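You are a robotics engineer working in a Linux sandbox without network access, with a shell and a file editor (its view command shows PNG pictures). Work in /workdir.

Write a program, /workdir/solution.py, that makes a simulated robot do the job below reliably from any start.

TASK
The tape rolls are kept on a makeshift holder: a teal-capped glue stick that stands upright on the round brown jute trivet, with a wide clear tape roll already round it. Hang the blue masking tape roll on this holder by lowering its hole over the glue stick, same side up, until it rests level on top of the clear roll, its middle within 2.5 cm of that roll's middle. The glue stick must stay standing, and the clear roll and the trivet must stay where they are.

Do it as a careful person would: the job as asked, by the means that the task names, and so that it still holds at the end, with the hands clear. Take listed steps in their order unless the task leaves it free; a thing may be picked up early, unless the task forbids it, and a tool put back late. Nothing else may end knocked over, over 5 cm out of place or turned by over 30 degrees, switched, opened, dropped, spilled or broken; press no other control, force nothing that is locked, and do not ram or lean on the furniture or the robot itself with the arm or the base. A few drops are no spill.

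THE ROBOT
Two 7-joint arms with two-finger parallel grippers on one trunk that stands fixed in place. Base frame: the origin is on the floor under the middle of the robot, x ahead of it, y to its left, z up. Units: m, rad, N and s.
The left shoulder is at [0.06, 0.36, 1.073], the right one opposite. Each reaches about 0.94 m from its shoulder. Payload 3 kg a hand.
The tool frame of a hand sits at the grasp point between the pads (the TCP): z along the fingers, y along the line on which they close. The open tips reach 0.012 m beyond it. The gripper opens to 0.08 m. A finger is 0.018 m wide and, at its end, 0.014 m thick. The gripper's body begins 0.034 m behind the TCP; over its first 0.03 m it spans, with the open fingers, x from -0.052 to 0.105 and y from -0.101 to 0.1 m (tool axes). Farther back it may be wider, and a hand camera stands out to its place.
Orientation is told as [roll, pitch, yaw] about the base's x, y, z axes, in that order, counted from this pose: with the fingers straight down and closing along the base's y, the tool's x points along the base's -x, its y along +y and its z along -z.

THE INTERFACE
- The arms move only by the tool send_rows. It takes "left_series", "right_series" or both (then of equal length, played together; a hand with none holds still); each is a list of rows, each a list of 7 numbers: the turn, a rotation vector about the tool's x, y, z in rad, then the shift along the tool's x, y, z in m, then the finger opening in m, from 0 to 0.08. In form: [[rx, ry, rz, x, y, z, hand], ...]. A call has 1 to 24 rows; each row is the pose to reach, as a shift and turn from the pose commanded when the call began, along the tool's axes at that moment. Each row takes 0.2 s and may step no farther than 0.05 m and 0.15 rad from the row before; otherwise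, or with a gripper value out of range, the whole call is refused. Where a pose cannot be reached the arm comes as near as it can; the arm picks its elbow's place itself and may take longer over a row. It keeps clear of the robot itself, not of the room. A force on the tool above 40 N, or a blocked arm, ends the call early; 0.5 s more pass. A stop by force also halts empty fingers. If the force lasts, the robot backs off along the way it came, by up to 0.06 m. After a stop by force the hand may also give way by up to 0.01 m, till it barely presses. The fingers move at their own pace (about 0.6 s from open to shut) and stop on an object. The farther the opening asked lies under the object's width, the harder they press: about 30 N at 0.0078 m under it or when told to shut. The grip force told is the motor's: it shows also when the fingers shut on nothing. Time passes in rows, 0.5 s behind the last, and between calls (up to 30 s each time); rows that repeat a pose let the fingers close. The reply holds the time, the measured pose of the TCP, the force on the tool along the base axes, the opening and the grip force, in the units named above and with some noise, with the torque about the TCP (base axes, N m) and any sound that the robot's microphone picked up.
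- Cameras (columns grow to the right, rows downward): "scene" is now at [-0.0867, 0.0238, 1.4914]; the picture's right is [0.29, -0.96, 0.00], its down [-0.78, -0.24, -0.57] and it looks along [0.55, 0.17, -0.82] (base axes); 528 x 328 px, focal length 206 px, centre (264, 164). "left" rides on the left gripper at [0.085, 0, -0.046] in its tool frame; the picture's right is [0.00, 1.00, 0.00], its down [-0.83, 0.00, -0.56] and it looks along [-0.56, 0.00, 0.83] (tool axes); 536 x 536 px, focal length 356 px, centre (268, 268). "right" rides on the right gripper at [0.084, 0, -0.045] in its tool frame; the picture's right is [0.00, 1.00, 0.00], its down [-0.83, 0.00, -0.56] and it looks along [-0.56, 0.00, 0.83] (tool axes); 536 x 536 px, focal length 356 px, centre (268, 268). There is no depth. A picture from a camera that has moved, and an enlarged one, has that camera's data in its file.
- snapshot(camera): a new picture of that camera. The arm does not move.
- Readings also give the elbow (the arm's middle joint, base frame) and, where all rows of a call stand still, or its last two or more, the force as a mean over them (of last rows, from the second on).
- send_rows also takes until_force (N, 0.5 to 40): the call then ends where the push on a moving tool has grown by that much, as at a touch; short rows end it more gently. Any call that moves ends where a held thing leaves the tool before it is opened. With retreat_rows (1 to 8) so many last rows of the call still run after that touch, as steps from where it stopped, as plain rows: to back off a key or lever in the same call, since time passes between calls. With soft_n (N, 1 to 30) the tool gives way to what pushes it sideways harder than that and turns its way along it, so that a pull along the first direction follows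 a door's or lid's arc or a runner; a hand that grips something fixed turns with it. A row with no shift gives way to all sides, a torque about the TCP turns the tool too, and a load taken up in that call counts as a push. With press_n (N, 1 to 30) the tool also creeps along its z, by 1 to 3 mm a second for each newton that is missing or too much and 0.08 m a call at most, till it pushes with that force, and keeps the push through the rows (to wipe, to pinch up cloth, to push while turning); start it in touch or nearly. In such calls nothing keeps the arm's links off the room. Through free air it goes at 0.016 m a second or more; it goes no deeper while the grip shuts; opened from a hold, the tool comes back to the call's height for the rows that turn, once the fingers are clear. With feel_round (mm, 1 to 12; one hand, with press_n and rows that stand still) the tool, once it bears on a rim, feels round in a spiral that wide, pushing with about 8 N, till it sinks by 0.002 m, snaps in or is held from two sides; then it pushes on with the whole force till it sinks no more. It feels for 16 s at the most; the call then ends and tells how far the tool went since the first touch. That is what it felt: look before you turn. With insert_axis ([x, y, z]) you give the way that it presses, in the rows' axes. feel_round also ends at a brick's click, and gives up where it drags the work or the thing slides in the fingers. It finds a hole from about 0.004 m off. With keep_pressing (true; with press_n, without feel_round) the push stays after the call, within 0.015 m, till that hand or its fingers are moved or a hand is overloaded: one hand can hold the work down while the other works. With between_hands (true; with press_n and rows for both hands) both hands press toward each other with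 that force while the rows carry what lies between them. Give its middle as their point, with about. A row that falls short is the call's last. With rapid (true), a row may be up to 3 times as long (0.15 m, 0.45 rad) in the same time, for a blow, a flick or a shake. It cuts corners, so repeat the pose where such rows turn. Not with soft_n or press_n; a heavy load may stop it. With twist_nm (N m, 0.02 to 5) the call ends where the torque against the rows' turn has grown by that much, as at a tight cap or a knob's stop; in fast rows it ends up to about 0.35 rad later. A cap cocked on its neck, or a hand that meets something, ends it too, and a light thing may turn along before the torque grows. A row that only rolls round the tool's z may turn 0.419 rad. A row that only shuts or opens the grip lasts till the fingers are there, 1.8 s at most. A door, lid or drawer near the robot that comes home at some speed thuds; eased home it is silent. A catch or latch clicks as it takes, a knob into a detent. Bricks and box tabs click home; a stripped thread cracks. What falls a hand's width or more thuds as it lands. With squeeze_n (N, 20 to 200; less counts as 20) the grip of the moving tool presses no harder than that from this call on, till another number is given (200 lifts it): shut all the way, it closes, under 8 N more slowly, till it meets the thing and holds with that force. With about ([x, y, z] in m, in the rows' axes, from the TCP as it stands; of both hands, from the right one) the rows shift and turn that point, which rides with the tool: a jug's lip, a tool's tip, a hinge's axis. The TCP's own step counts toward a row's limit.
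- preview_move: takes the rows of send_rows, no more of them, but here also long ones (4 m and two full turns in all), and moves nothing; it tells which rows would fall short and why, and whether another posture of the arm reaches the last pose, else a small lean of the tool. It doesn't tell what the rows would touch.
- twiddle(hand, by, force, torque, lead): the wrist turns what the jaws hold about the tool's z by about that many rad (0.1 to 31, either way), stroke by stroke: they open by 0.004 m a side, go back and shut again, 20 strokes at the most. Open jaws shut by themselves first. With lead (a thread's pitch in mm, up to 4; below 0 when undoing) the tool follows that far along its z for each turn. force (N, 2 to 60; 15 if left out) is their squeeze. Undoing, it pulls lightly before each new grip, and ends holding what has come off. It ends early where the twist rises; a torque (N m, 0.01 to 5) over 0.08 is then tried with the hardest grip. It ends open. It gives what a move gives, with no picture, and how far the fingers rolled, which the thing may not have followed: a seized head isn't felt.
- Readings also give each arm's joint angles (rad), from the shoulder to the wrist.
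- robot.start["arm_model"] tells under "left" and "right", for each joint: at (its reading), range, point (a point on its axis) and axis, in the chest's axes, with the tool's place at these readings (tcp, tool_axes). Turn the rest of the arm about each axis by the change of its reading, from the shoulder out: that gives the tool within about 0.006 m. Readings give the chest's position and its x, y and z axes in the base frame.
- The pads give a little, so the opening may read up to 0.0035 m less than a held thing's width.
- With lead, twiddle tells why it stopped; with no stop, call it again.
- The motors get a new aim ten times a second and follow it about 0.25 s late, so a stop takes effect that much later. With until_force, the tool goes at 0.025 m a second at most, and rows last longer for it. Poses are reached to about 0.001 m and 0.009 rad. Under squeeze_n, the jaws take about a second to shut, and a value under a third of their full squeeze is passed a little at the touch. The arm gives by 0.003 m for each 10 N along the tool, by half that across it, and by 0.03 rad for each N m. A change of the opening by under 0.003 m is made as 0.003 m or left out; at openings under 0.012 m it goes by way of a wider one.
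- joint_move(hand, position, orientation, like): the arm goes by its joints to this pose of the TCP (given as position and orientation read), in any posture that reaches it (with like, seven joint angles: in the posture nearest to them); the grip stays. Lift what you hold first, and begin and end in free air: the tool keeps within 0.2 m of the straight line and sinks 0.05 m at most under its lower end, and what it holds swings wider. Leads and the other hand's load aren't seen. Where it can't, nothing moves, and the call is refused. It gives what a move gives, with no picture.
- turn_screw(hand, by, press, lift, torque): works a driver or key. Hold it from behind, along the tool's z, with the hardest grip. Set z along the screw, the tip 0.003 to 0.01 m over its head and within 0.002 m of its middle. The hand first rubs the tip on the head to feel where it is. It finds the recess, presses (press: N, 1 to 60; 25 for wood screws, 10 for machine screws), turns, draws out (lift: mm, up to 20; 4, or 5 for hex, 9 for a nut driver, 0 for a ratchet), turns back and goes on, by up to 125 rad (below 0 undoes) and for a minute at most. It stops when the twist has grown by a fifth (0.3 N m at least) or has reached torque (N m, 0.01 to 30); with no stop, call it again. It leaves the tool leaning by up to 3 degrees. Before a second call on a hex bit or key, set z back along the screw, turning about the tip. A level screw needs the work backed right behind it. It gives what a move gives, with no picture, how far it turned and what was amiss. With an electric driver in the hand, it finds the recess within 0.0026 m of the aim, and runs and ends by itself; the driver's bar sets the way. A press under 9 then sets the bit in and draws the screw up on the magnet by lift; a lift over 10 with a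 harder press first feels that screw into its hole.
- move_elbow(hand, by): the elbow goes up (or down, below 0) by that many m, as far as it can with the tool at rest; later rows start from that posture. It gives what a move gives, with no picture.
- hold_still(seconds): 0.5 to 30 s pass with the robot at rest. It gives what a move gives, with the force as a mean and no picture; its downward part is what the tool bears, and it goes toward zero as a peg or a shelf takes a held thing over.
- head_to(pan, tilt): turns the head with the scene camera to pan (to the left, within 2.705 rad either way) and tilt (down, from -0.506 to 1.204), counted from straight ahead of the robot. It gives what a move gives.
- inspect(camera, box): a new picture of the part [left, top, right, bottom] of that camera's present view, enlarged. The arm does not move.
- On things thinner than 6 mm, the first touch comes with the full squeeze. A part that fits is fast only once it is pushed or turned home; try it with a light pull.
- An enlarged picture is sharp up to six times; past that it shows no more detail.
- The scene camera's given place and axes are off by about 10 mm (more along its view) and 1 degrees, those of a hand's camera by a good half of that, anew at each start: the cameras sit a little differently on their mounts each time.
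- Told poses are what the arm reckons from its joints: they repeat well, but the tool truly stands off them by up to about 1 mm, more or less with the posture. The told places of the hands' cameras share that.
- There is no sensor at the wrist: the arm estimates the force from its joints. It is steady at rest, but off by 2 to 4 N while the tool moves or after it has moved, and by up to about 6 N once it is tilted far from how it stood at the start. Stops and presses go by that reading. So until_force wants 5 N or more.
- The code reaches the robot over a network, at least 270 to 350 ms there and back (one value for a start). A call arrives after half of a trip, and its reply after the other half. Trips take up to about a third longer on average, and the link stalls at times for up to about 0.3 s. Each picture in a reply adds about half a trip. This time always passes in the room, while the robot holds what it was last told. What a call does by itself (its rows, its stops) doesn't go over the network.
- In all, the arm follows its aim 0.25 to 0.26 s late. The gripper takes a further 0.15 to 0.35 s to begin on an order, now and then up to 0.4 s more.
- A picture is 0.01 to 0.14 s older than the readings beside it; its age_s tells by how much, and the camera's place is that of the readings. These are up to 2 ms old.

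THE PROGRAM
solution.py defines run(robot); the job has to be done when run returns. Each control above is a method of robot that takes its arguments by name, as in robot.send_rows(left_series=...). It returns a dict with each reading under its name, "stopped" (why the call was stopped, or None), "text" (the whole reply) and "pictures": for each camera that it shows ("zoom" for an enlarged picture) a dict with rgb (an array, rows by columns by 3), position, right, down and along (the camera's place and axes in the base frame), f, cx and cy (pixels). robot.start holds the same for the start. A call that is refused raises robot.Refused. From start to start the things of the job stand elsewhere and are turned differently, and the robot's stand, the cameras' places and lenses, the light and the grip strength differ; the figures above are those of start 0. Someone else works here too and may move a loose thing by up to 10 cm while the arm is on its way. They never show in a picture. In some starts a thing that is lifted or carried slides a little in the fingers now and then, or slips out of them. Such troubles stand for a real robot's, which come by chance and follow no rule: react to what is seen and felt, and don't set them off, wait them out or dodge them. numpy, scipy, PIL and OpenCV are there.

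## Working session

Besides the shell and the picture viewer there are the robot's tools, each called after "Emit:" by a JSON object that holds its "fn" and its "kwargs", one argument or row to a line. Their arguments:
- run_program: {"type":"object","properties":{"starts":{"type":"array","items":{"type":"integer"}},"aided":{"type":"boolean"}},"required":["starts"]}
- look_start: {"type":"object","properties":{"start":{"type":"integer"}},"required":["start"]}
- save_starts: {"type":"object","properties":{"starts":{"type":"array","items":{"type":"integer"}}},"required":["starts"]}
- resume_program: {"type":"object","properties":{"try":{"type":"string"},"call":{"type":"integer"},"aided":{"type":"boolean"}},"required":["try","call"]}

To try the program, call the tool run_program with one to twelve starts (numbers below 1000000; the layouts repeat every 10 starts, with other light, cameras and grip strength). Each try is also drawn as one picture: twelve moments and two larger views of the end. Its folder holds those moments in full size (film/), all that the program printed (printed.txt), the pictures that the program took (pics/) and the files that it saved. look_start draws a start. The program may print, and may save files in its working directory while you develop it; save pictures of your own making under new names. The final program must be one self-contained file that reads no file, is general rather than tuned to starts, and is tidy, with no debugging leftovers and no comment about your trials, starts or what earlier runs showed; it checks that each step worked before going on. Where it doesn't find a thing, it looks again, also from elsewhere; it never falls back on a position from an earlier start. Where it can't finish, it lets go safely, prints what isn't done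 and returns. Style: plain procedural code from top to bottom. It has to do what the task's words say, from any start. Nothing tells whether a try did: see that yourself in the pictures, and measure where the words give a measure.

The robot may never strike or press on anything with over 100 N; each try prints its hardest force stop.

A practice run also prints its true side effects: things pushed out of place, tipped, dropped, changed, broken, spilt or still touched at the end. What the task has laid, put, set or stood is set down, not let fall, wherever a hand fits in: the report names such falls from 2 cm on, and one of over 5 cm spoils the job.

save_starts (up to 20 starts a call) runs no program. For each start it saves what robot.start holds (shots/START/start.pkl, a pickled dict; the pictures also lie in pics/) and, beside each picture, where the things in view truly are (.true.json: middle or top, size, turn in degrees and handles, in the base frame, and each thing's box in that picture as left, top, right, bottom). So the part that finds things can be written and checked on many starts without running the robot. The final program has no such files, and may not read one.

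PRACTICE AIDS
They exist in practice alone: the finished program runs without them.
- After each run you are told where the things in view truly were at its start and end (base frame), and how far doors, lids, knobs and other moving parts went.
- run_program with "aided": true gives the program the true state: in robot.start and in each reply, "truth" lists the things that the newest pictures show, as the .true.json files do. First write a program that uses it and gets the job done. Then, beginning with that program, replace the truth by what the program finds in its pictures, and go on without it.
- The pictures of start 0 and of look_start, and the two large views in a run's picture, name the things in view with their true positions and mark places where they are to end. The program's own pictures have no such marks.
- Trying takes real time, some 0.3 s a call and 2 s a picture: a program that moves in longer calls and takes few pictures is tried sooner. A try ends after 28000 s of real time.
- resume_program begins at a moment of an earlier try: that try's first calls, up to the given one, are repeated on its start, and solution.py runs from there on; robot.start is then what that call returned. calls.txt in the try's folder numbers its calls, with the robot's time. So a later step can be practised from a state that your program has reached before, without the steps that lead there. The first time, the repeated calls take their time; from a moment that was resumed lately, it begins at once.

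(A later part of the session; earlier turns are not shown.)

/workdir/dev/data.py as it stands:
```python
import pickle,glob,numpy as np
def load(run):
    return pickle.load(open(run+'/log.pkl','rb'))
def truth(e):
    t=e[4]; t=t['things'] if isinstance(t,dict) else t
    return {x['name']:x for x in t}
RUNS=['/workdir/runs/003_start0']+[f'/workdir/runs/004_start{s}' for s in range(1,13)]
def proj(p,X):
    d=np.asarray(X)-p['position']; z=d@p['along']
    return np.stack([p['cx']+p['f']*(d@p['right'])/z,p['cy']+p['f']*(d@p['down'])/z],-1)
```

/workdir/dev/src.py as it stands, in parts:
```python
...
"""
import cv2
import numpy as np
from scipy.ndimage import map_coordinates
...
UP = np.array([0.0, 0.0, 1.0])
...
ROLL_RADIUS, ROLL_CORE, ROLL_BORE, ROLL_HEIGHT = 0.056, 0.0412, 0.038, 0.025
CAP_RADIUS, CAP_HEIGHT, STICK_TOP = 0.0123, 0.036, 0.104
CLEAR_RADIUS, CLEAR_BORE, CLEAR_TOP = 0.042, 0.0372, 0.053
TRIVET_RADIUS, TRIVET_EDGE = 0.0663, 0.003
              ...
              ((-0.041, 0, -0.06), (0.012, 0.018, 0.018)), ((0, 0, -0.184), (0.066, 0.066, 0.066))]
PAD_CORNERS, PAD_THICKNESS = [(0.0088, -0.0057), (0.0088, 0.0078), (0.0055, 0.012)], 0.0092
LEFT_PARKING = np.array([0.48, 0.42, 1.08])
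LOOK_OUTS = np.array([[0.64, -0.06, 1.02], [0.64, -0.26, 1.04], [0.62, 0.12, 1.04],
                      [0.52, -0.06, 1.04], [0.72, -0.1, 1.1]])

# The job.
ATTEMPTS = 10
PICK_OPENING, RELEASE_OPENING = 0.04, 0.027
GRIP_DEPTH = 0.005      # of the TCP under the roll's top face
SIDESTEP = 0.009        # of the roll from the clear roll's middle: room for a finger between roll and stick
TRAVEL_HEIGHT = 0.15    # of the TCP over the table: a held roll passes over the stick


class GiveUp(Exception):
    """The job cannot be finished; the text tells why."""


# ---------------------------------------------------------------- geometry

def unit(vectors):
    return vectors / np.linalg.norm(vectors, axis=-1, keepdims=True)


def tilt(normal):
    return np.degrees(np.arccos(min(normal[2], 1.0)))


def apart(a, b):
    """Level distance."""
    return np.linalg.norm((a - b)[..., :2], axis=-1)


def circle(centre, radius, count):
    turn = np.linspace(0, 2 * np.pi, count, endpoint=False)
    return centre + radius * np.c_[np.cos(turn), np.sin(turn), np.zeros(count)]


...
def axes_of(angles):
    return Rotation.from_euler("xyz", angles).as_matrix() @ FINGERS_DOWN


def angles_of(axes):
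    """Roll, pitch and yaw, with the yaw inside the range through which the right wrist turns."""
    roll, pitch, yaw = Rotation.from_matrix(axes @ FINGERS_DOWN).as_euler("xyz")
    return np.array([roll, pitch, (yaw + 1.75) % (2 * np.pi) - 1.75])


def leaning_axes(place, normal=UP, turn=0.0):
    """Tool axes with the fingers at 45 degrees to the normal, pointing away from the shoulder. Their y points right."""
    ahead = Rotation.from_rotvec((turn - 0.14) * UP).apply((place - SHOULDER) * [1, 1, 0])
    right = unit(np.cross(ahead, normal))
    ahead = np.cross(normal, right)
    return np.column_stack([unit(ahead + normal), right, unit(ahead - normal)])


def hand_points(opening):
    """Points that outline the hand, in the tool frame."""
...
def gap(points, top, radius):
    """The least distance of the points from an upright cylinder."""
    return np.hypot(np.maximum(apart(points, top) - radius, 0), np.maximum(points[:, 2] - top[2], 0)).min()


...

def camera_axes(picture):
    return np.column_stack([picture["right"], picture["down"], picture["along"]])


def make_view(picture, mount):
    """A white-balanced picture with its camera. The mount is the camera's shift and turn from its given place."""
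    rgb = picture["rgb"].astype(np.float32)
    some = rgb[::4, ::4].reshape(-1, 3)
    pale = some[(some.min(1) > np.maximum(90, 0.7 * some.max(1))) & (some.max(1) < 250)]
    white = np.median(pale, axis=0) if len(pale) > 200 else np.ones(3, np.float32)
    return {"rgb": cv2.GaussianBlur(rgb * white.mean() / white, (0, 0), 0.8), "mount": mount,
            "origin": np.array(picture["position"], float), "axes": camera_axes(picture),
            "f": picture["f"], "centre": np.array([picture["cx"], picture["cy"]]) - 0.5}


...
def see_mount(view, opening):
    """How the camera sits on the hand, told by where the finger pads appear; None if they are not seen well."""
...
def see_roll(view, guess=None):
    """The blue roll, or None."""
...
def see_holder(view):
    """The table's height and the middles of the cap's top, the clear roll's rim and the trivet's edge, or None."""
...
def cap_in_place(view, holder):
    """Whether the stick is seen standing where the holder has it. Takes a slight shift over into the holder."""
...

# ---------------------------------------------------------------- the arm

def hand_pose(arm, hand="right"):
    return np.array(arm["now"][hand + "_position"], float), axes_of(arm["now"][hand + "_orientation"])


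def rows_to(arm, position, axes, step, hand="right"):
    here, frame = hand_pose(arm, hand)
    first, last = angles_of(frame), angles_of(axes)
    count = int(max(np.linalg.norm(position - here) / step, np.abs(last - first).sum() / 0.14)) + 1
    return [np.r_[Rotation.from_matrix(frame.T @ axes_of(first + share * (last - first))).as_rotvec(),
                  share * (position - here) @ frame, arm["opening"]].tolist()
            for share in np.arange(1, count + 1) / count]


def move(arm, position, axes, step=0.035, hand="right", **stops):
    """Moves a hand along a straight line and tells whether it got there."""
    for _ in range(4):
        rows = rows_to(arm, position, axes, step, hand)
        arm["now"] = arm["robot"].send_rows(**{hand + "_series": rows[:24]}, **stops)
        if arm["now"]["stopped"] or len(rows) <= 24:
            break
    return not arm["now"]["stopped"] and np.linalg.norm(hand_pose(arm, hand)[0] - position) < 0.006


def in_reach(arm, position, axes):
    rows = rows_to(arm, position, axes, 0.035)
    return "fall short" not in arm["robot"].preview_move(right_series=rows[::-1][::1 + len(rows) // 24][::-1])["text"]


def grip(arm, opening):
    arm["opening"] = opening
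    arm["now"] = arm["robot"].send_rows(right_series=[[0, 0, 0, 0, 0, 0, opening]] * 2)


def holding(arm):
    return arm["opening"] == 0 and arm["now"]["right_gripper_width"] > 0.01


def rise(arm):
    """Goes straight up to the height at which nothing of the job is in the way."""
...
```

View /tmp/z.png

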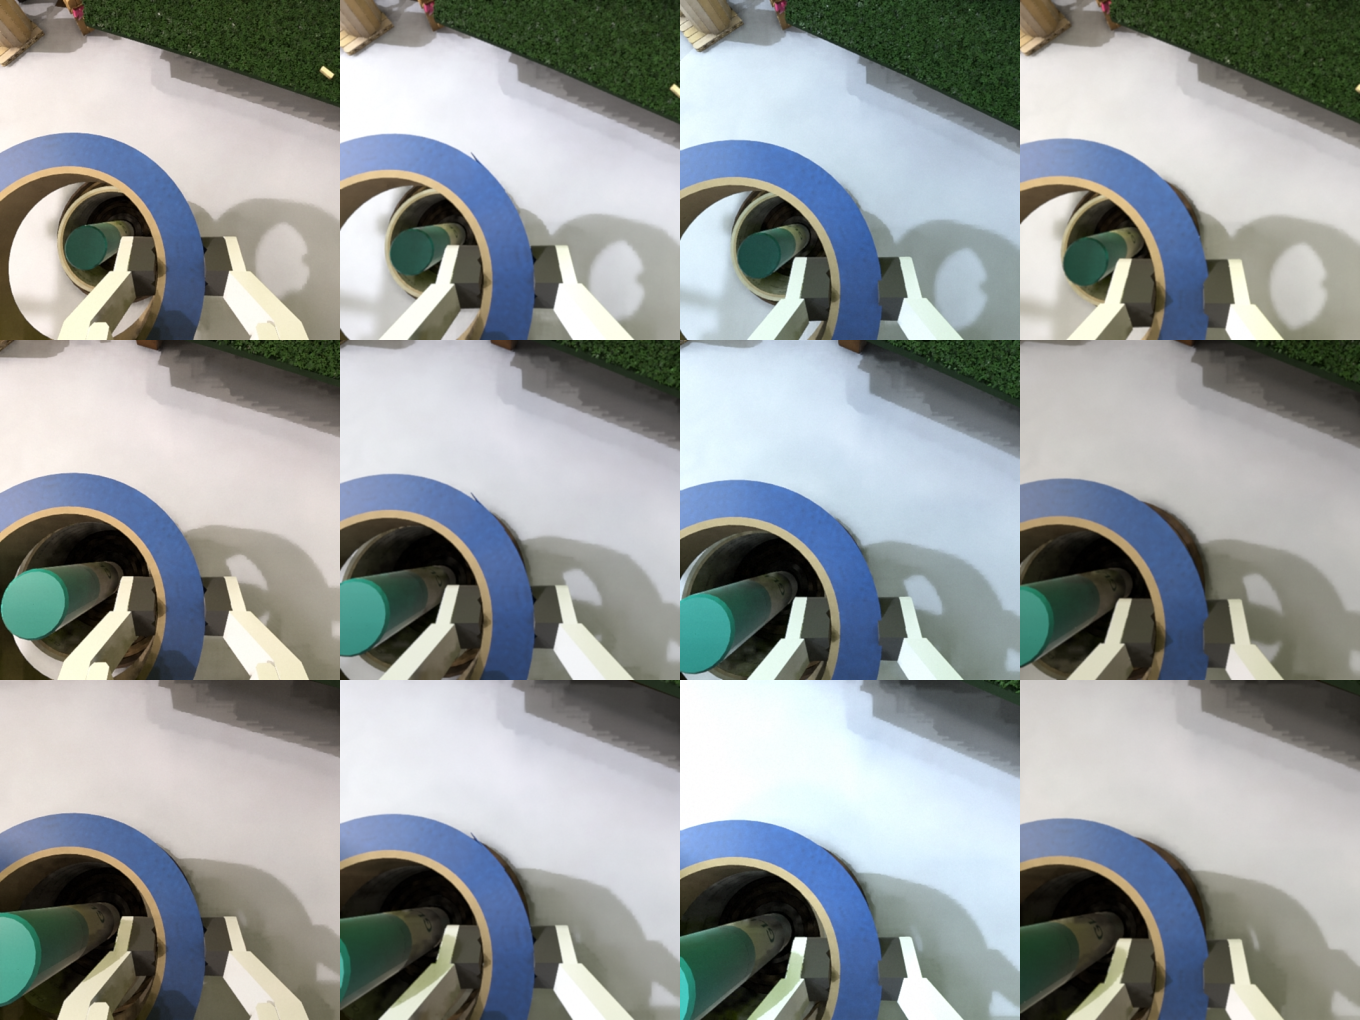

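```bash
cd /workdir/dev; cat > t9.py <<'E'
from data import *; import src as S
from scipy.spatial.transform import Rotation as Rot
np.set_printoptions(linewidth=250,suppress=True,precision=1)
for s in (1,7,8,10):
    run=RUNS[s]
    L=[e for e in load(run) if e[1]=='right']; st=pickle.load(open(f'/workdir/shots/{s}/start.pkl','rb'))
    p=st['pictures']['right']; ax=S.axes_of(st['right_orientation']); cam=((p['position']-np.array(st['right_position']))@ax,ax.T@S.camera_axes(p))
    print(s)
    for e in L[-11:]:
        p=e[2]; ax=S.axes_of(e[3]['right_orientation']); c=((p['position']-np.array(e[3]['right_position']))@ax,ax.T@S.camera_axes(p))
        print('  ',e[0],(c[0]-cam[0])*1e3, Rot.from_matrix(cam[1].T@c[1]).as_rotvec()*1e3)
def view_of(e,mount):
    v=S.make_view(e[2],mount)
    return dict(v,tool=(np.array(e[3]['right_position']),S.axes_of(e[3]['right_orientation'])))
for s,run in enumerate(RUNS):
    L=[e for e in load(run) if e[1]=='right']
    e=[e for e in L if e[0]=='v3']; e=e[0] if e else L[0]
    T=truth(e); H=np.array(T['wide tape roll']['centre'])
    m=S.see_mount(view_of(e,np.zeros(6)),e[3]['right_gripper_width']); line=str(s)
    h=S.see_holder(view_of(e,m)); line+=' cap %s rim %s'%((h['cap']-[*H[:2],.864])*1e3,(h['rim']-H)[:2]*1e3)
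    for e in L:
        if e[0]=='hover':
            hh=dict(h); ok=S.cap_in_place(view_of(e,m),hh); line+=f' {e[0]} {ok} {(hh["cap"]-H)[:2]*1e3}'
    for e in [[e for e in L if e[0]==k][-1] for k in ('over','shut','hover','low')]:
        c=np.array(truth(e)['masking tape']['centre'])+[0,0,.0125]
        r=S.see_roll(view_of(e,m),c+[.004,-.004,.003]); line+=f' {e[0]} {(r[0]-c)*1e3}'
    print(line)
E
python3 t9.py
```

```text
1
   v2 [-1.  -0.4 -0.4] [ 0.6 -3.   1.4]
   v3 [ 0.1 -0.9  0.3] [-1.9 -1.3  2.3]
   over [-0.  -1.5 -0.2] [ 0.2 -0.  -0.9]
   pre [-0.1 -1.8 -0.1] [-0.5 -0.5 -0.2]
   down [-0.3 -1.2 -0.3] [0.6 0.3 0.8]
   shut [-0.3 -1.1 -0.5] [1.3 0.7 1.3]
   lift [ 0.2 -2.4  0.4] [-1.7  2.   0. ]
   hover [ 0.1 -2.3  0.6] [-1.5 -0.7  0.3]
   low [-0.  -1.4  0. ] [-0.5  0.8  1.5]
   touch [-0.3 -1.3  0.2] [ 0.2 -0.6 -0.2]
   end [ 0.  -1.6 -0.3] [-0.1  0.8  0.1]
7
   lift [ 1.5 -0.1  0.5] [ 1.9 -1.1 -0.9]
   lost [2.  0.1 0.5] [ 0.5 -2.  -1. ]
   over [1.1 0.3 0.8] [1.2 0.9 1.7]
   pre [1.1 0.4 0.9] [-0.4 -0.3  1.1]
   down [1.7 0.4 0.5] [-0.1 -0.8  1.3]
   shut [1.5 0.3 0.5] [ 0.  -1.1  0.1]
   lift [1.  0.1 0.8] [ 1.6 -0.4  0. ]
   hover [1.4 0.  0.5] [ 1.5 -1.9  1. ]
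   low [1.6 0.8 0.3] [ 0.  -0.8  0.1]
   touch [1.5 0.4 0.5] [-0.6 -1.6  0.4]
   end [1.3 0.3 0.6] [ 0.6 -0.6  1. ]
8
   v2 [ 1.4  0.7 -0.4] [-0.5 -2.4  2. ]
   v3 [0.1 2.2 0.6] [ 0.2 -1.9  1.3]
   over [ 0.1  1.7 -0. ] [1.2 0.2 0.7]
   pre [0.5 1.7 0.1] [ 3.2 -2.2 -0.4]
   down [ 0.6  1.3 -0. ] [ 2.3 -2.8 -1.2]
   shut [ 0.4  1.2 -0.1] [ 2.9 -2.6 -1.8]
   lift [ 0.6  1.8 -0.4] [ 2.7 -2.2 -1.5]
   hover [ 0.5  1.7 -0.3] [ 1.4 -1.7 -1.2]
   low [0.1 2.2 0.3] [ 1.2 -2.5 -0.1]
   touch [0.4 1.5 0.1] [ 1.4 -1.1 -0.7]
   end [ 0.7  2.  -0.1] [ 1.2 -1.4 -0.3]
10
   over [-1.7 -1.2 -0.2] [-2.3  3.7  0.5]
   pre [-1.3  0.1 -0.2] [-0.5  1.8  2.3]
   over [-1.2 -1.5 -0.7] [ 0.8  0.4 -0.7]
   pre [-1.3 -0.8 -1.3] [1.4 2.6 1.9]
   down [-1.3 -0.9 -0.6] [-1.1  2.5  2.2]
   shut [-1.2 -0.8 -0.5] [-0.9  0.9  0.8]
   lift [-0.9 -1.  -0.6] [-1.   2.4  0.9]
   hover [-1.  -0.7 -0.4] [-1.5  2.1  1.7]
   low [-1.  -0.9 -0.6] [-1.2  1.7  2.5]
   touch [-1.1 -0.7 -0.5] [-2.3  1.9  2. ]
   end [-1.3 -1.  -0.5] [-1.3  1.6  0.5]
0 cap [-1.4 -0.6  1.1] rim [-0.6  0.2] hover True [-0.1 -0.3] over [-0.2  0.4  0.6] shut [ 0.2 -0.5  0. ] hover [-1.2  0.5  0. ] low [-0.3  0.2 -0.2]
1 cap [-3.2 -1.1 -2.6] rim [-2.7 -0.9] hover True [-2.1  0.5] over [-1.8 -0.5 -0.6] shut [-1.7  1.1 -1.8] hover [-1.6  0.7 -1.9] low [-1.8  0.9 -1.7]
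2 cap [-1.1 -0.9 -2. ] rim [-0.9 -0.1] hover True [-0.1  0. ] over [-0.8 -0.7 -0.3] shut [-0.5 -0.1 -0.8] hover [ 0.  -0.2 -0.1] low [-0.1 -0.1 -0.5]
3 cap [-1.4 -1.6 -0.3] rim [-1.1 -1.1] hover True [-0.3 -0.9] over [-0.4 -1.   0.5] shut [-1.1 -0.  -0.3] hover [-1.2  0.3  0.1] low [-1.1  0.3  0.3]
4 cap [-0.7 -0.7 -0. ] rim [0.1 0.1] hover True [-0.  -0.4] over [0.  0.  0.8] shut [-0.7  0.6 -0.4] hover [-0.2 -0.3 -0. ] low [-0.7  0.6 -0.3]
5 cap [-0.2 -0.8  1.6] rim [0.5 0.4] hover True [ 0.5 -0.3] over [0.5 0.1 1.1] shut [-0.3 -0.5 -0.1] hover [ 0.4 -0.5  0.1] low [0.2 0.1 0.8]
6 cap [ 0.4 -2.1  0.8] rim [ 1.3 -1.1] hover True [ 0.2 -0.6] over [ 0.1 -0.8  1. ] shut [-0.2 -0.5 -0.3] hover [-0.7 -0.2  0.4] low [-0.8 -0.3  0.5]
7 cap [ 0.8 -0.9  2.7] rim [1.3 0.5] hover True [ 1.4 -0.9] over [0.3 0.6 1. ] shut [-0.5 -0.9  0.1] hover [-0.1 -0.4  0.8] low [ 0.  -1.3  0.8]
8 cap [-1.3  0.9  2. ] rim [-0.3  1.7] hover True [0.1 0.2] over [0.1 1.3 1.6] shut [0.  1.5 2.3] hover [-0.3  0.7  3.5] low [-1.   0.7  3.3]
9 cap [ 0.9 -1.5  1.6] rim [ 2.1 -0.8] hover True [ 1. -1.] over [ 1.5 -0.5  1. ] shut [-0.6 -0.2 -1.2] hover [-0.9 -0.1 -0.7] low [-0.5 -0.4 -1.2]
10 cap [-1.2 -1.  -2.2] rim [-0.5 -0.5] hover True [-0.8 -0.4] over [-1.1 -1.7  0.5] shut [-0.4 -0.3 -0.2] hover [-0.3 -0.3 -0.3] low [-0.9  0.1 -0.1]
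11 cap [ 0.5 -0.8  2. ] rim [1.3 0.2] hover True [ 0.9 -0.8] over [ 1.  -0.3  1.2] shut [-0.4 -0.  -0.1] hover [-0.5  0.1  1. ] low [ 0.1 -0.4  0.3]
12 cap [0.2 0.  2.5] rim [1.1 1.3] hover True [ 1.3 -0.6] over [0.6 1.  1.5] shut [ 0.  -0.5  0.1] hover [ 0.3 -0.7  1. ] low [ 0.1 -0.1  0.7]
```

```bash
cd /workdir && python3 - <<'E'
s=open('dev/src.py').read()
a=s.index('# ---------------------------------------------------------------- the arm')
head=s[:a]
head=head.replace('''

class GiveUp(Exception):
    """The job cannot be finished; the text tells why."""

''','''
''')
old=head[head.index('# The job.'):head.index('# ---------------------------------------------------------------- geometry')]
head=head.replace(old,'''# The job.
ATTEMPTS = 10
WIDE_OPENING, NARROW_OPENING = 0.04, 0.027
GRIP_DEPTH = 0.007                      # of the pads' middle under the roll's top face
SIDESTEP = 0.009                        # of the roll from the clear roll's middle, to leave room for the inner finger
TRAVEL_HEIGHT = 0.15                    # of the TCP over the table, at which a held roll clears the stick
OVER_STICK, OVER_SEAT = 0.077, 0.014    # heights of the roll over its seat at which it is lined up


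''')
head=head.replace('''def camera_axes(picture):
    return np.column_stack([picture["right"], picture["down"], picture["along"]])


def make_view(picture, mount):
    """A white-balanced picture with its camera. The mount is the camera's shift and turn from its given place."""
''','''def make_view(picture, mount, tool):
    """A white-balanced picture with its camera. The mount is the camera's shift and turn from its given place."""
''').replace('''    return {"rgb": cv2.GaussianBlur(rgb * white.mean() / white, (0, 0), 0.8), "mount": mount,
            "origin": np.array(picture["position"], float), "axes": camera_axes(picture),
''','''    return {"rgb": cv2.GaussianBlur(rgb * white.mean() / white, (0, 0), 0.8), "mount": mount, "tool": tool,
            "origin": np.array(picture["position"], float),
            "axes": np.column_stack([picture["right"], picture["down"], picture["along"]]),
''')
tail='''# ---------------------------------------------------------------- the arm

def hand_pose(arm, hand="right"):
    return np.array(arm["now"][hand + "_position"], float), axes_of(arm["now"][hand + "_orientation"])


def rows_to(arm, position, axes, step=0.035, hand="right"):
    here, frame = hand_pose(arm, hand)
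    first, last = angles_of(frame), angles_of(axes)
    count = int(max(np.linalg.norm(position - here) / step, np.abs(last - first).sum() / 0.14)) + 1
    return [np.r_[Rotation.from_matrix(frame.T @ axes_of(first + share * (last - first))).as_rotvec(),
                  share * (position - here) @ frame, arm["opening"]].tolist()
            for share in np.arange(1, count + 1) / count]


def move(arm, position, axes, step=0.035, hand="right", **stops):
    """Moves a hand along a straight line and tells whether it got there."""
    for _ in range(4):
        rows = rows_to(arm, position, axes, step, hand)
        arm["now"] = arm["robot"].send_rows(**{hand + "_series": rows[:24]}, **stops)
        if arm["now"]["stopped"] or len(rows) <= 24:
            break
    return not arm["now"]["stopped"] and np.linalg.norm(hand_pose(arm, hand)[0] - position) < 0.006


def in_reach(arm, position, axes):
    return "fall short" not in arm["robot"].preview_move(right_series=rows_to(arm, position, axes)[-1:])["text"]


def rise(arm):
    """Goes straight up to the height at which nothing of the job is in the way."""
    position, axes = hand_pose(arm)
    lack = arm["travel height"] - position[2]
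    return lack < 0.004 or move(arm, position + lack * UP, axes, step=0.02)


def grip(arm, opening):
    arm["opening"] = opening
    arm["now"] = arm["robot"].send_rows(right_series=[[0, 0, 0, 0, 0, 0, opening]] * 2)


def let_go(arm):
    grip(arm, min(arm["now"]["right_gripper_width"] + 0.008, 0.08))


def holding(arm):
    return arm["opening"] == 0 and arm["now"]["right_gripper_width"] > 0.01


def look(arm):
    return make_view(arm["robot"].snapshot(camera="right")["pictures"]["right"], arm["mount"], hand_pose(arm))


def look_from(arm, position, axes):
    if not any(rise(arm) for _ in range(2)):
        raise RuntimeError("the hand cannot rise")
    move(arm, position, axes)
    return look(arm)


def look_at(arm, place, behind, aside, above):
    axes = leaning_axes(place)
    right = axes[:, 1]
    return look_from(arm, place - behind * np.cross(UP, right) + aside * right + above * UP, axes)


# ---------------------------------------------------------------- finding the things

def measure_holder(arm, cap):
    """Measures the holder from close by, or gives None. There the pads show against the table and tell the mount."""
    for aside in (0.02, 0.07, -0.03):
        view = look_at(arm, cap, 0.13, aside, 0.07)
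        if not arm["mount"].any():
            view["mount"] = see_mount(view, arm["now"]["right_gripper_width"])
        holder = None if view["mount"] is None else see_holder(view)
        if holder:
            arm["mount"], arm["travel height"] = view["mount"], holder["table"] + TRAVEL_HEIGHT
            return holder
    return None


def find_holder(arm, known):
    """Makes sure that the holder stands where it was last seen; otherwise searches the table for it."""
    if known and any(cap_in_place(look_at(arm, known["cap"], 0.13, aside, 0.07), known) for aside in (0.02, 0.07)):
        return known
    for position in LOOK_OUTS:
        rough = see_holder(look_from(arm, position, leaning_axes(position)))
        holder = measure_holder(arm, rough["cap"]) if rough else None
        if holder:
            return holder
    raise RuntimeError("the glue stick is not seen standing in the clear roll on the trivet")


def measure_roll(arm, holder, top):
    """Measures the blue roll from right above it, following it if it lies off the place given, or gives None."""
    for _ in range(4):
        if not 0.01 < top[2] - holder["table"] < 0.13:
            break
        roll = see_roll(look_at(arm, top, 0.03, 0.015, 0.13), top)
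        if roll is None or np.linalg.norm(roll[0] - top) < 0.02:
            return roll
        top = roll[0]
    return None


def find_roll(arm, holder, near):
    """Looks for the blue roll near the place given, if any, and then all over the table."""
    roll = None if near is None else measure_roll(arm, holder, near)
    if roll:
        return roll
    for position in LOOK_OUTS:
        rough = see_roll(look_from(arm, position, leaning_axes(position)))
        roll = measure_roll(arm, holder, rough[0]) if rough else None
        if roll:
            return roll
    raise RuntimeError("the blue roll is not to be found")


def see_held(arm, view):
    """The roll as it is seen in the fingers, or None. Notes its place in the tool frame."""
    position, axes = view["tool"]
    expected = position + axes @ arm["held"][0]
    roll = see_roll(view, expected) if holding(arm) else None
    if roll is None or np.linalg.norm(roll[0] - expected) > 0.03:
        return None
    arm["held"] = (roll[0] - position) @ axes, roll[1] @ axes
    return roll


# ---------------------------------------------------------------- the steps of the job

def choose_grasp(arm, roll, holder):
    """A pinch of the roll's wall that the arm reaches and at which the hand touches neither table nor holder."""
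    top, normal = roll
    for opening, margin in ((WIDE_OPENING, 0.005), (NARROW_OPENING, 0.002)):
        outline = hand_points(opening)
        for turn, side in product((0.0, -0.4, 0.4, -0.8, 0.7, -1.2), (1, -1)):
            axes = leaning_axes(top, normal, turn)
            position = top - GRIP_DEPTH * normal + axes @ [0, side * (ROLL_RADIUS + ROLL_BORE) / 2, -PAD_MIDDLE]
            points = position + outline @ axes.T
            room = min(points[:, 2].min() - holder["table"], gap(points, holder["cap"], CAP_RADIUS),
                       gap(points, holder["rim"], CLEAR_RADIUS), gap(points, holder["trivet"], TRIVET_RADIUS))
            if room > margin and in_reach(arm, position, axes):
                return position, axes, opening
    raise RuntimeError("the hand cannot get at the blue roll")


def pick_up(arm, roll, holder):
    """Takes the roll by its wall and lifts it. False if it has moved meanwhile or does not stay in the fingers."""
    position, axes, arm["opening"] = choose_grasp(arm, roll, holder)
    if not move(arm, position + 0.135 * UP, axes):
        return False
    for height, manner in ((0.04, {}), (0.0, {"step": 0.01, "until_force": 8})):
        seen = see_roll(look(arm), roll[0]) if move(arm, position + height * UP, axes, **manner) else None
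        if seen is None or apart(seen[0], roll[0]) > 0.005:
            return False
    grip(arm, 0.0)
    arm["held"] = (roll[0] - position) @ axes, roll[1] @ axes
    return holding(arm) and rise(arm) and see_held(arm, look(arm)) is not None


def level_pose(arm, top):
    """The tool pose that holds the roll level, with the middle of its top face at the point given."""
    axes = leaning_axes(top)
    axes = Rotation.from_rotvec(np.cross(axes @ arm["held"][1], UP)).as_matrix() @ axes
    return top - axes @ arm["held"][0], axes


def choose_seat(arm, holder):
    """The place on the clear roll that leaves most room between the opened hand and the stick; None if too little."""
    outline = hand_points(NARROW_OPENING)
    seats = circle(holder["rim"] + ROLL_HEIGHT * UP, SIDESTEP, 72)
    poses = [level_pose(arm, seat) for seat in seats]
    room = [gap(position + outline @ axes.T, holder["cap"], CAP_RADIUS) for position, axes in poses]
    return seats[np.argmax(room)] if max(room) > 0.002 else None


def line_up(arm, holder, height):
    """Brings the roll to a height over its seat until it is seen there, level. Gives the seat, or None."""
    seat = choose_seat(arm, holder)
    for _ in range(4):
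        if seat is None or not move(arm, *level_pose(arm, seat + height * UP), step=0.025):
            break
        view = look(arm)
        roll = see_held(arm, view)
        if roll is None or (height == OVER_STICK and not cap_in_place(view, holder)):
            break
        seat = choose_seat(arm, holder)
        if seat is not None and np.linalg.norm(roll[0] - seat - height * UP) < 0.003 and tilt(roll[1]) < 3:
            return seat
    return None


def put_on_holder(arm, holder):
    """Lowers the roll over the stick, and lets go only once it is felt and seen to rest on the clear roll."""
    seat = None if line_up(arm, holder, OVER_STICK) is None else line_up(arm, holder, OVER_SEAT)
    if seat is None:
        return False
    for overshoot in (0.006, 0.008, 0.01):
        move(arm, *level_pose(arm, seat - overshoot * UP), step=0.003, until_force=5)
        roll = see_held(arm, look(arm))
        if roll is None:
            break
        if arm["now"]["stopped"] and hangs_well(roll, holder):
            let_go(arm)
            return True
    return False


def put_back(arm):
    """Lays the held roll on the table where it lay before."""
    position, axes = level_pose(arm, arm["resting place"])
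    if rise(arm) and move(arm, np.r_[position[:2], arm["travel height"]], axes):
        if move(arm, position + 0.025 * UP, axes):
            move(arm, position - 0.015 * UP, axes, step=0.003, until_force=5)
            let_go(arm)


def resting_place(top, holder):
    """The place on the table at a point, or beside it where the holder is too near."""
    away = max(0.16 - apart(top, holder["trivet"]), 0) * unit((top - holder["trivet"])[:2])
    return np.r_[top[:2] + away, holder["table"] + ROLL_HEIGHT]


def hangs_well(roll, holder):
    top, normal = roll
    seat = holder["rim"] + ROLL_HEIGHT * UP
    return apart(top, seat) < 0.02 and abs(top[2] - seat[2]) < 0.006 and tilt(normal) < 5


def hang_roll(arm):
    """Looks at holder and roll, and does what is still lacking, until the roll is seen to hang on the holder."""
    if not move(arm, LEFT_PARKING, hand_pose(arm, "left")[1], hand="left"):
        raise RuntimeError("the left hand cannot get out of the way")
    holder = near = None
    for attempt in range(ATTEMPTS + 1):
        holder = find_holder(arm, holder)
        if holding(arm):
            near = arm["resting place"] = resting_place(arm["resting place"], holder)
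            put_back(arm)
            continue
        roll = find_roll(arm, holder, near)
        if hangs_well(roll, holder):
            return
        near = roll[0]
        if apart(near, holder["trivet"]) > ROLL_RADIUS + TRIVET_RADIUS or "resting place" not in arm:
            arm["resting place"] = resting_place(near, holder)
        if attempt < ATTEMPTS and pick_up(arm, roll, holder) and put_on_holder(arm, holder):
            near = holder["rim"] + ROLL_HEIGHT * UP
    raise RuntimeError(f"{ATTEMPTS} attempts have failed")


def run(robot):
    arm = {"robot": robot, "now": robot.start, "opening": 0.08, "mount": np.zeros(6), "travel height": 0.0}
    try:
        hang_roll(arm)
        print("Done: the blue roll rests level on the clear roll, round the standing glue stick.")
    except (RuntimeError, robot.Refused) as reason:
        print(f"Not done: the blue roll is not seen to hang on the holder, for {reason}.")
    if holding(arm):
        put_back(arm)
    if rise(arm):
        move(arm, LOOK_OUTS[0], leaning_axes(LOOK_OUTS[0]))
'''
head=head.replace('import cv2\n','from itertools import product\n\nimport cv2\n',1)
head=head.replace('PAD_CORNERS, PAD_THICKNESS = [(0.0088, -0.0057), (0.0088, 0.0078), (0.0055, 0.012)], 0.0092','PAD_CORNERS, PAD_MIDDLE, PAD_THICKNESS = [(0.0088, -0.0057), (0.0088, 0.0078), (0.0055, 0.012)], 0.003, 0.0092')
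open('dev/src.py','w').write(head+tail)
E
cat > dev/trace.py <<'E'


# ---- practice tracing
import pickle as _pk
_T = []; _V = []
def _fmt(x):
    if isinstance(x, np.ndarray): return '' if x.ndim > 1 else str(np.round(x, 4).tolist())
    if isinstance(x, dict): return '' if 'rgb' in x or 'robot' in x else '{' + ' '.join(f'{k}={_fmt(v)}' for k, v in x.items()) + '}'
    if isinstance(x, (tuple, list)): return '(' + ' '.join(_fmt(v) for v in x) + ')'
    if isinstance(x, float): return '%.4f' % x
    return str(x)
def _wrap(name):
    f = globals()[name]
    def g(*a, **k):
        r = f(*a, **k); extra = ''
        if name in ('move', 'grip'):
            n = a[0]['now']; extra = f" goal {_fmt(a[1])} t={n['time']} at {n['right_position']} w={n['right_gripper_width']} F={n['right_ft_force']} {n['stopped'] or ''}"
        if name == 'look': _V.append(r); extra = f' #{len(_V) - 1}'
        if name == 'cap_in_place': extra = _fmt(a[1]['cap'])
        if name == 'see_held': extra = _fmt(a[0]['held'])
        _T.append(f'{name} -> {_fmt(r)}{extra}')
        return r
    globals()[name] = g
for _n in 'move grip look see_mount see_roll see_holder cap_in_place see_held choose_grasp choose_seat in_reach pick_up line_up put_on_holder put_back hangs_well'.split(): _wrap(_n)
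_run = run
def run(robot):
    try: _run(robot)
    finally:
        open('trace.txt', 'w').write('\n'.join(_T) + '\n')
        _pk.dump([dict(v, rgb=v['rgb'].astype(np.float16)) for v in _V], open('views.pkl', 'wb'))
E
cat dev/src.py dev/trace.py > solution.py; python3 -c "import solution"; python3 -m pyflakes dev/src.py; awk 'length>120' dev/src.py; cd dev; python3 - <<'E'
import src as S, numpy as np
h={'cap':np.array([.78,.1,.864]),'rim':np.array([.78,.1,.813]),'trivet':np.array([.78,.1,.763]),'table':.76}
top=np.array([.76,-.1,.785]); ax=S.leaning_axes(top); pos=top-S.GRIP_DEPTH*S.UP+ax@[0,.047,-.003]
arm={'held':((top-pos)@ax,S.UP@ax)}
for off in (.005,.007,.009,.011):
    S.SIDESTEP=off; seat=S.choose_seat(arm,h); p,a=S.level_pose(arm,seat); d=seat-h['rim']
    print(off,'right',d@a[:,1],'ahead',d@np.cross(S.UP,a[:,1]),'gap',S.gap(p+S.hand_points(.027)@a.T,h['cap'],S.CAP_RADIUS),S.gap(p+S.hand_points(.019)@a.T,h['cap'],S.CAP_RADIUS))
print((pos+S.hand_points(.04)@ax.T)[:,2].min()-.76)
E
```

```text
0.005 right 0.0045581216979017295 ahead -0.002055122037037581 gap 0.004267866734719137 0.006792386708347265
0.007 right 0.006387076243692904 ahead -0.0028644819875945876 gap 0.0062675530036086 0.0071267631592036584
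0.009 right 0.007452100855878773 ahead -0.005046403950716856 gap 0.008185762553504354 0.008542884729220813
0.011 right 0.008542532690674707 ahead -0.0069300169717507855 gap 0.010002285064764095 0.010034525689269927
0.007746951672795044
python3.13: No module named pyflakes
```

Emit:
{"fn": "run_program", "kwargs": {
  "starts": [20,21,22]
}}

```text
start 20: the program ran to its end; ended at 59 s after 45 calls; force stops 0; side effects: none; picture: runs/006_start20/film.png
truly, at the start (base frame, m): masking tape middle [0.762, -0.107, 0.772], turned 154.0 degrees; wide tape roll middle [0.78, 0.1, 0.79], turned -90.0 degrees; glue stick cap middle [0.78, 0.1, 0.849], turned -90.0 degrees; glue stick middle [0.78, 0.1, 0.808], turned -90.0 degrees; round jute trivet middle [0.78, 0.1, 0.763], turned -90.0 degrees; white tape liner middle [0.985, -0.293, 0.832], its own corners [[0.991, -0.269, 0.831], [0.949, -0.341, 0.829], [0.968, -0.327, 0.831], [1.027, -0.255, 0.838]], 100% lying open
truly, at the end (base frame, m): masking tape middle [0.779, 0.091, 0.825], turned 169.0 degrees; wide tape roll middle [0.78, 0.1, 0.79], turned -90.0 degrees; glue stick cap middle [0.78, 0.1, 0.849], turned -90.0 degrees; glue stick middle [0.78, 0.1, 0.808], turned -90.0 degrees; round jute trivet middle [0.78, 0.1, 0.763], turned -90.0 degrees; wood chip middle [0.96, -0.02, 0.838], turned -115.0 degrees
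Done: the blue roll rests level on the clear roll, round the standing glue stick.

start 21: the program ran to its end; ended at 49 s after 32 calls; force stops 0; side effects: none; picture: runs/006_start21/film.png
truly, at the start (base frame, m): masking tape middle [0.882, -0.151, 0.772], turned 151.0 degrees; wide tape roll middle [0.83, 0.05, 0.79], turned -90.0 degrees; glue stick cap middle [0.83, 0.05, 0.849], turned -90.0 degrees; glue stick middle [0.83, 0.05, 0.808], turned -90.0 degrees; round jute trivet middle [0.83, 0.05, 0.763], turned -90.0 degrees; pen stand with a star middle [1.009, 0.292, 0.802], turned -114.0 degrees
truly, at the end (base frame, m): masking tape middle [0.829, 0.041, 0.825], turned 166.0 degrees; wide tape roll middle [0.83, 0.05, 0.79], turned -90.0 degrees; glue stick cap middle [0.83, 0.05, 0.849], turned -90.0 degrees; glue stick middle [0.83, 0.05, 0.808], turned -90.0 degrees; round jute trivet middle [0.83, 0.05, 0.763], turned -90.0 degrees
Done: the blue roll rests level on the clear roll, round the standing glue stick.

start 22: the program ran to its end; ended at 64 s after 45 calls; force stops 0; side effects: top panel was pushed out of place; stick was pushed out of place; turf mat was pushed out of place; stick was pushed out of place; woven panel was pushed out of place; stick was pushed out of place; picture: runs/006_start22/film.png
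truly, at the start (base frame, m): masking tape middle [0.802, -0.114, 0.772], turned 129.0 degrees; wide tape roll middle [0.78, 0.1, 0.79], turned -90.0 degrees; glue stick cap middle [0.78, 0.1, 0.849], turned -90.0 degrees; glue stick middle [0.78, 0.1, 0.808], turned -90.0 degrees; round jute trivet middle [0.78, 0.1, 0.763], turned -90.0 degrees; white tape liner middle [0.985, -0.293, 0.832], its own corners [[0.991, -0.269, 0.831], [0.949, -0.341, 0.829], [0.968, -0.327, 0.831], [1.027, -0.255, 0.838]], 100% lying open; white tape liner middle [1.021, -0.259, 0.835], its own corners [[0.991, -0.222, 0.835], [1.041, -0.301, 0.83], [1.05, -0.296, 0.834], [1.015, -0.235, 0.84]], 100% lying open; white tape liner middle [1.037, -0.218, 0.839], its own corners [[1.036, -0.183, 0.838], [1.02, -0.246, 0.837], [1.042, -0.229, 0.838], [1.042, -0.182, 0.838]], 100% lying open; white tape liner middle [1.038, -0.294, 0.831], its own corners [[1.035, -0.286, 0.831], [1.016, -0.312, 0.831], [1.065, -0.292, 0.832], [1.067, -0.281, 0.83]], 100% lying open; bead middle [1.037, -0.322, 0.835], turned -140.0 degrees; craft stick middle [1.045, -0.241, 0.831], turned -40.0 degrees
truly, at the end (base frame, m): masking tape middle [0.78, 0.09, 0.825], turned 144.0 degrees; wide tape roll middle [0.78, 0.1, 0.79], turned -90.0 degrees; glue stick cap middle [0.78, 0.1, 0.849], turned -90.0 degrees; glue stick middle [0.78, 0.1, 0.808], turned -90.0 degrees; round jute trivet middle [0.78, 0.1, 0.763], turned -90.0 degrees; wood chip middle [0.906, 0.135, 0.839], turned -143.0 degrees; craft stick middle [0.983, -0.021, 0.838], turned -165.0 degrees; craft stick middle [0.984, 0.021, 0.839], turned -160.0 degrees; craft stick middle [0.991, -0.008, 0.839], turned -166.0 degrees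; craft stick middle [1.011, 0.01, 0.839], turned -168.0 degrees
Done: the blue roll rests level on the clear roll, round the standing glue stick.
```

```bash
cd /workdir; cut -c1-260 runs/006_start22/trace.txt; ls runs/006_start22/pics runs/006_start22/film
```

```text
move -> True goal [0.48, 0.42, 1.08] t=2.1 at [0.6295, -0.2707, 0.9742] w=0.08 F=[-1.4, -0.2, 0.5] 
move -> True goal [0.64, -0.06, 1.02] t=9.9 at [0.6406, -0.0598, 1.0203] w=0.08 F=[0.2, 2.0, -1.4] 
look ->  #0
see_holder -> {cap=[0.77, 0.0894, 0.8661] rim=[0.771, 0.0899, 0.8151] trivet=[0.7712, 0.0893, 0.7651] table=0.7621}
move -> True goal [0.6598, 0.0176, 0.9361] t=12.2 at [0.6601, 0.018, 0.936] w=0.08 F=[-1.6, 0.1, -1.5] 
look ->  #1
see_mount -> [-0.0047, -0.0116, 0.0049, 0.0002, -0.0003, -0.0108]
see_holder -> {cap=[0.7789, 0.1, 0.864] rim=[0.7801, 0.1001, 0.813] trivet=[0.7806, 0.0997, 0.763] table=0.7600}
move -> True goal [0.64, -0.06, 1.02] t=14.8 at [0.6399, -0.0614, 1.019] w=0.08 F=[1.2, 1.1, -1.6] 
look ->  #2
see_roll -> ([0.8025, -0.1151, 0.7856] [-0.0065, 0.0096, 0.9999])
move -> True goal [0.7757, -0.1351, 0.9156] t=17.5 at [0.7752, -0.1336, 0.9161] w=0.08 F=[-0.7, 0.9, -1.1] 
look ->  #3
see_roll -> ([0.802, -0.1144, 0.7849] [-0.0049, 0.0152, 0.9999])
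hangs_well -> False
in_reach -> True
choose_grasp -> ([0.8083, -0.1611, 0.7808]  0.0400)
move -> True goal [0.8083, -0.1611, 0.9158] t=20.1 at [0.8081, -0.1622, 0.9161] w=0.04 F=[0.7, 2.4, -0.3] 
move -> True goal [0.8083, -0.1611, 0.8208] t=21.7 at [0.8081, -0.1609, 0.8201] w=0.04 F=[-0.8, 1.1, -1.2] 
look ->  #4
see_roll -> ([0.8113, -0.1662, 0.9277] [0.349, 0.161, 0.9232])
pick_up -> False
move -> True goal [0.8081, -0.1609, 0.91] t=24.2 at [0.8086, -0.1614, 0.9097] w=0.04 F=[-0.6, 1.2, -2.7] 
move -> True goal [0.6691, 0.0277, 0.934] t=26.6 at [0.6693, 0.0281, 0.9355] w=0.04 F=[-0.9, 2.1, -2.0] 
look ->  #5
cap_in_place -> True[0.7788, 0.1002, 0.864]
move -> True goal [0.7752, -0.1345, 0.9149] t=29.2 at [0.776, -0.1336, 0.9148] w=0.04 F=[-1.4, 1.4, -1.3] 
look ->  #6
see_roll -> ([0.8974, -0.0932, 0.7845] [-0.0028, 0.0095, 1.0])
move -> True goal [0.8704, -0.113, 0.9145] t=31.4 at [0.8706, -0.1141, 0.9139] w=0.04 F=[-1.0, -0.1, -1.8] 
look ->  #7
see_roll -> ([0.8972, -0.0937, 0.7847] [-0.0054, 0.0128, 0.9999])
hangs_well -> False
in_reach -> True
choose_grasp -> ([0.903, -0.1405, 0.7805]  0.0400)
move -> True goal [0.903, -0.1405, 0.9155] t=33.6 at [0.9026, -0.1403, 0.9152] w=0.04 F=[-0.4, 1.2, -1.3] 
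move -> True goal [0.903, -0.1405, 0.8205] t=35.3 at [0.9034, -0.1406, 0.8204] w=0.04 F=[-0.2, 2.8, -0.3] 
look ->  #8
see_roll -> ([0.8977, -0.0925, 0.7846] [0.0292, 0.0178, 0.9994])
move -> True goal [0.903, -0.1405, 0.7805] t=38.2 at [0.9028, -0.1408, 0.7807] w=0.04 F=[0.8, 1.1, -2.6] 
look ->  #9
see_roll -> ([0.8974, -0.0922, 0.7856] [0.0118, 0.0015, 0.9999])
grip -> None goal 0.0000 t=40.5 at [0.9028, -0.1408, 0.7806] w=0.0196 F=[1.5, 0.8, -2.2] 
move -> True goal [0.9028, -0.1408, 0.91] t=42.7 at [0.9033, -0.1412, 0.9098] w=0.0194 F=[1.0, 2.1, -4.0] 
look ->  #10
see_roll -> ([0.8974, -0.0949, 0.9133] [-0.0021, 0.0243, 0.9997])
see_held -> ([0.8974, -0.0949, 0.9133] [-0.0021, 0.0243, 0.9997])([0.0044, -0.0465, -0.0019] [0.7083, -0.0031, -0.7059])
pick_up -> True
choose_seat -> [0.7785, 0.0912, 0.838]
move -> True goal [0.7959, 0.048, 0.9104] t=46.1 at [0.7952, 0.0482, 0.9117] w=0.0194 F=[0.0, -0.1, -2.4] 
look ->  #11
see_roll -> ([0.7774, 0.0914, 0.9161] [-0.0055, -0.0026, 1.0])
see_held -> ([0.7774, 0.0914, 0.9161] [-0.0055, -0.0026, 1.0])([0.004, -0.0467, -0.0017] [0.7053, -0.0077, -0.7088])
cap_in_place -> True[0.78, 0.1001, 0.864]
choose_seat -> [0.7801, 0.0911, 0.838]
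line_up -> [0.7801, 0.0911, 0.838]
choose_seat -> [0.7801, 0.0911, 0.838]
move -> True goal [0.7976, 0.0477, 0.8476] t=48.1 at [0.7974, 0.0479, 0.8469] w=0.0194 F=[0.1, -0.4, -2.6] 
look ->  #12
see_roll -> ([0.7799, 0.0914, 0.8516] [0.001, 0.0005, 1.0])
see_held -> ([0.7799, 0.0914, 0.8516] [0.001, 0.0005, 1.0])([0.0043, -0.0468, -0.0019] [0.7091, -0.0071, -0.7051])
choose_seat -> [0.7793, 0.0911, 0.838]
line_up -> [0.7793, 0.0911, 0.838]
move -> False goal [0.7968, 0.0476, 0.8273] t=50.4 at [0.7968, 0.0477, 0.8412] w=0.0194 F=[0.7, 1.8, -2.1] stopped in row 4 (right hand): the force on the tool changed by as much as was asked; the commanded pose now lies on the row's line, as far along as the 
look ->  #13
see_roll -> ([0.7791, 0.0907, 0.846] [0.0039, 0.0042, 1.0])
see_held -> ([0.7791, 0.0907, 0.846] [0.0039, 0.0042, 1.0])([0.0041, -0.0465, -0.0022] [0.7119, -0.0093, -0.7022])
hangs_well -> False
move -> False goal [0.7971, 0.0481, 0.8251] t=52.9 at [0.7968, 0.0478, 0.8333] w=0.0194 F=[-1.2, 1.5, -0.7] stopped in row 5 (right hand): the force on the tool changed by as much as was asked; the commanded pose now lies on the row's line, as far along as the
look ->  #14
see_roll -> ([0.7794, 0.091, 0.8381] [0.0012, 0.002, 1.0])
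see_held -> ([0.7794, 0.091, 0.8381] [0.0012, 0.002, 1.0])([0.0043, -0.0466, -0.0021] [0.7095, -0.0077, -0.7046])
hangs_well -> True
grip -> None goal 0.0274 t=55.1 at [0.7971, 0.0475, 0.833] w=0.0272 F=[-1.9, 2.4, 0.0] 
put_on_holder -> True
move -> True goal [0.7971, 0.0475, 0.91] t=56.8 at [0.7976, 0.0471, 0.9093] w=0.0274 F=[-0.1, 1.6, -1.5] 
move -> True goal [0.6701, 0.0279, 0.934] t=58.5 at [0.6702, 0.0277, 0.9344] w=0.0274 F=[1.5, -0.7, -0.5] 
look ->  #15
cap_in_place -> True[0.7788, 0.1004, 0.864]
move -> True goal [0.759, 0.0739, 0.968] t=60.8 at [0.7588, 0.0741, 0.9688] w=0.0274 F=[-0.9, 0.4, -0.8] 
look ->  #16
see_roll -> ([0.7801, 0.0899, 0.838] [-0.0221, 0.0104, 0.9997])
hangs_well -> True
move -> True goal [0.64, -0.06, 1.02] t=63.4 at [0.6399, -0.0601, 1.0195] w=0.0274 F=[0.8, 1.1, -1.0] 
runs/006_start22/film:
00_0s.png
01_8s.png
02_15s.png
03_20s.png
04_27s.png
05_32s.png
06_32s.png
07_38s.png
08_46s.png
09_53s.png
10_59s.png
11_64s.png

runs/006_start22/pics:
000_left.json
000_left.png
000_right.json
000_right.png
000_scene.json
000_scene.png
005_right.json
005_right.png
007_right.json
007_right.png
010_right.json
010_right.png
012_right.json
012_right.png
017_right.json
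017_right.png
021_right.json
021_right.png
023_right.json
023_right.png
025_right.json
025_right.png
030_right.json
030_right.png
033_right.json
033_right.png
036_right.json
036_right.png
039_right.json
039_right.png
041_right.json
041_right.png
043_right.json
043_right.png
046_right.json
046_right.png
051_right.json
051_right.png
053_right.json
053_right.png
```

View /workdir/runs/006_start22/film.png

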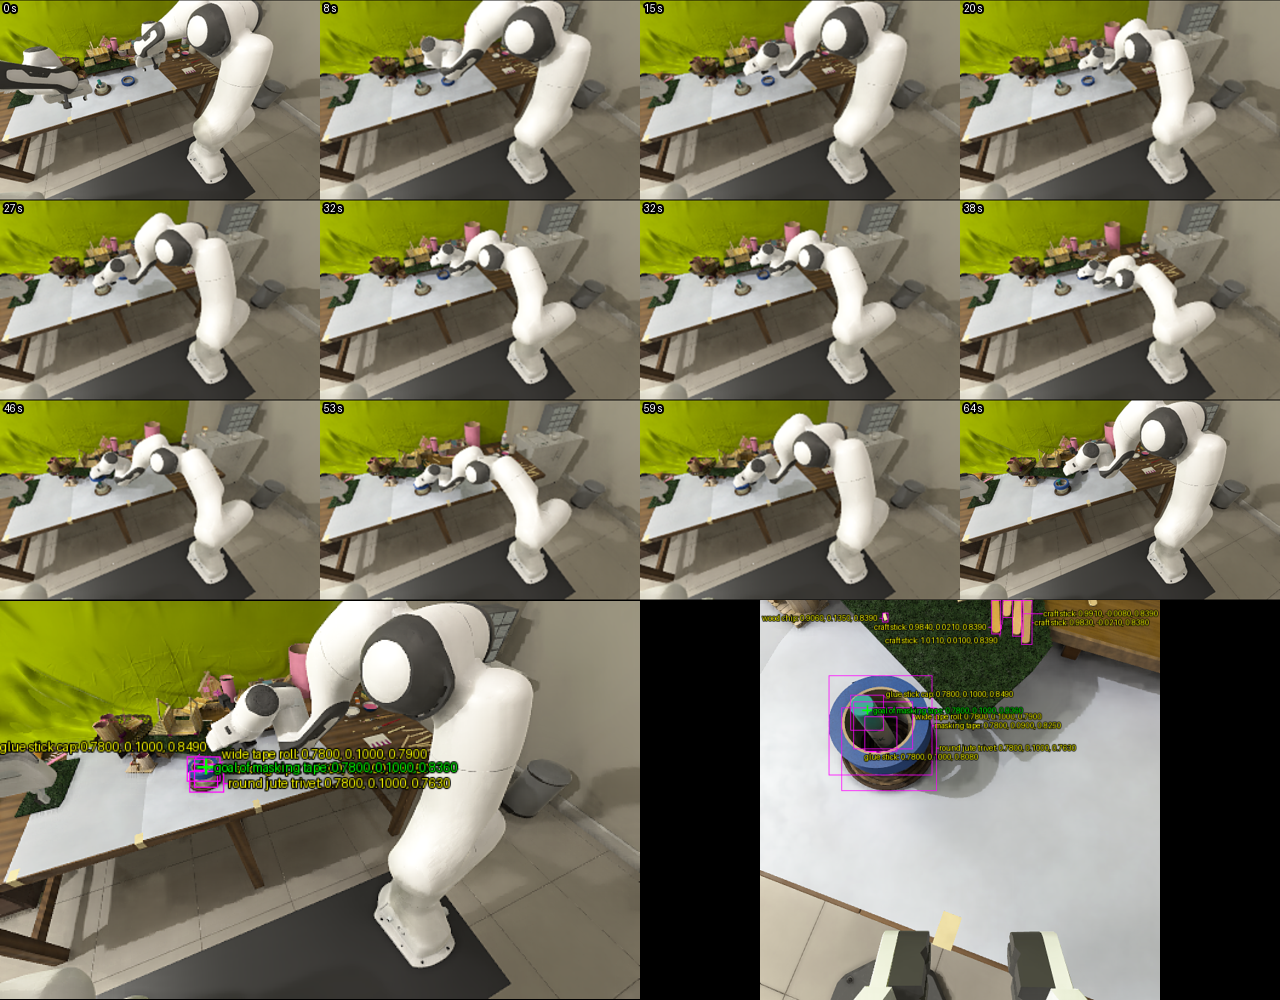

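```bash
cd /workdir; cat > dev/pm.py <<'E'
import sys,glob,cv2,numpy as np
fs=sorted(glob.glob(sys.argv[1]+'/pics/*_right.png'))[1:]; S=int(sys.argv[2]); sel=[int(x) for x in sys.argv[3].split(',')] if len(sys.argv)>3 else range(len(fs))
ims=[]
for i in sel:
    im=cv2.resize(cv2.imread(fs[i]),(S,S),interpolation=cv2.INTER_AREA); cv2.putText(im,f'#{i}',(4,18),0,0.6,(0,0,255),2); ims.append(im)
n=1500//S
while len(ims)%n: ims.append(np.zeros_like(ims[0]))
cv2.imwrite('/tmp/z.png',np.vstack([np.hstack(ims[i:i+n]) for i in range(0,len(ims),n)]))
E
python3 dev/pm.py runs/006_start22 480 2,4,6,7,8,9,10,11,15
```

```text
(no output)
```

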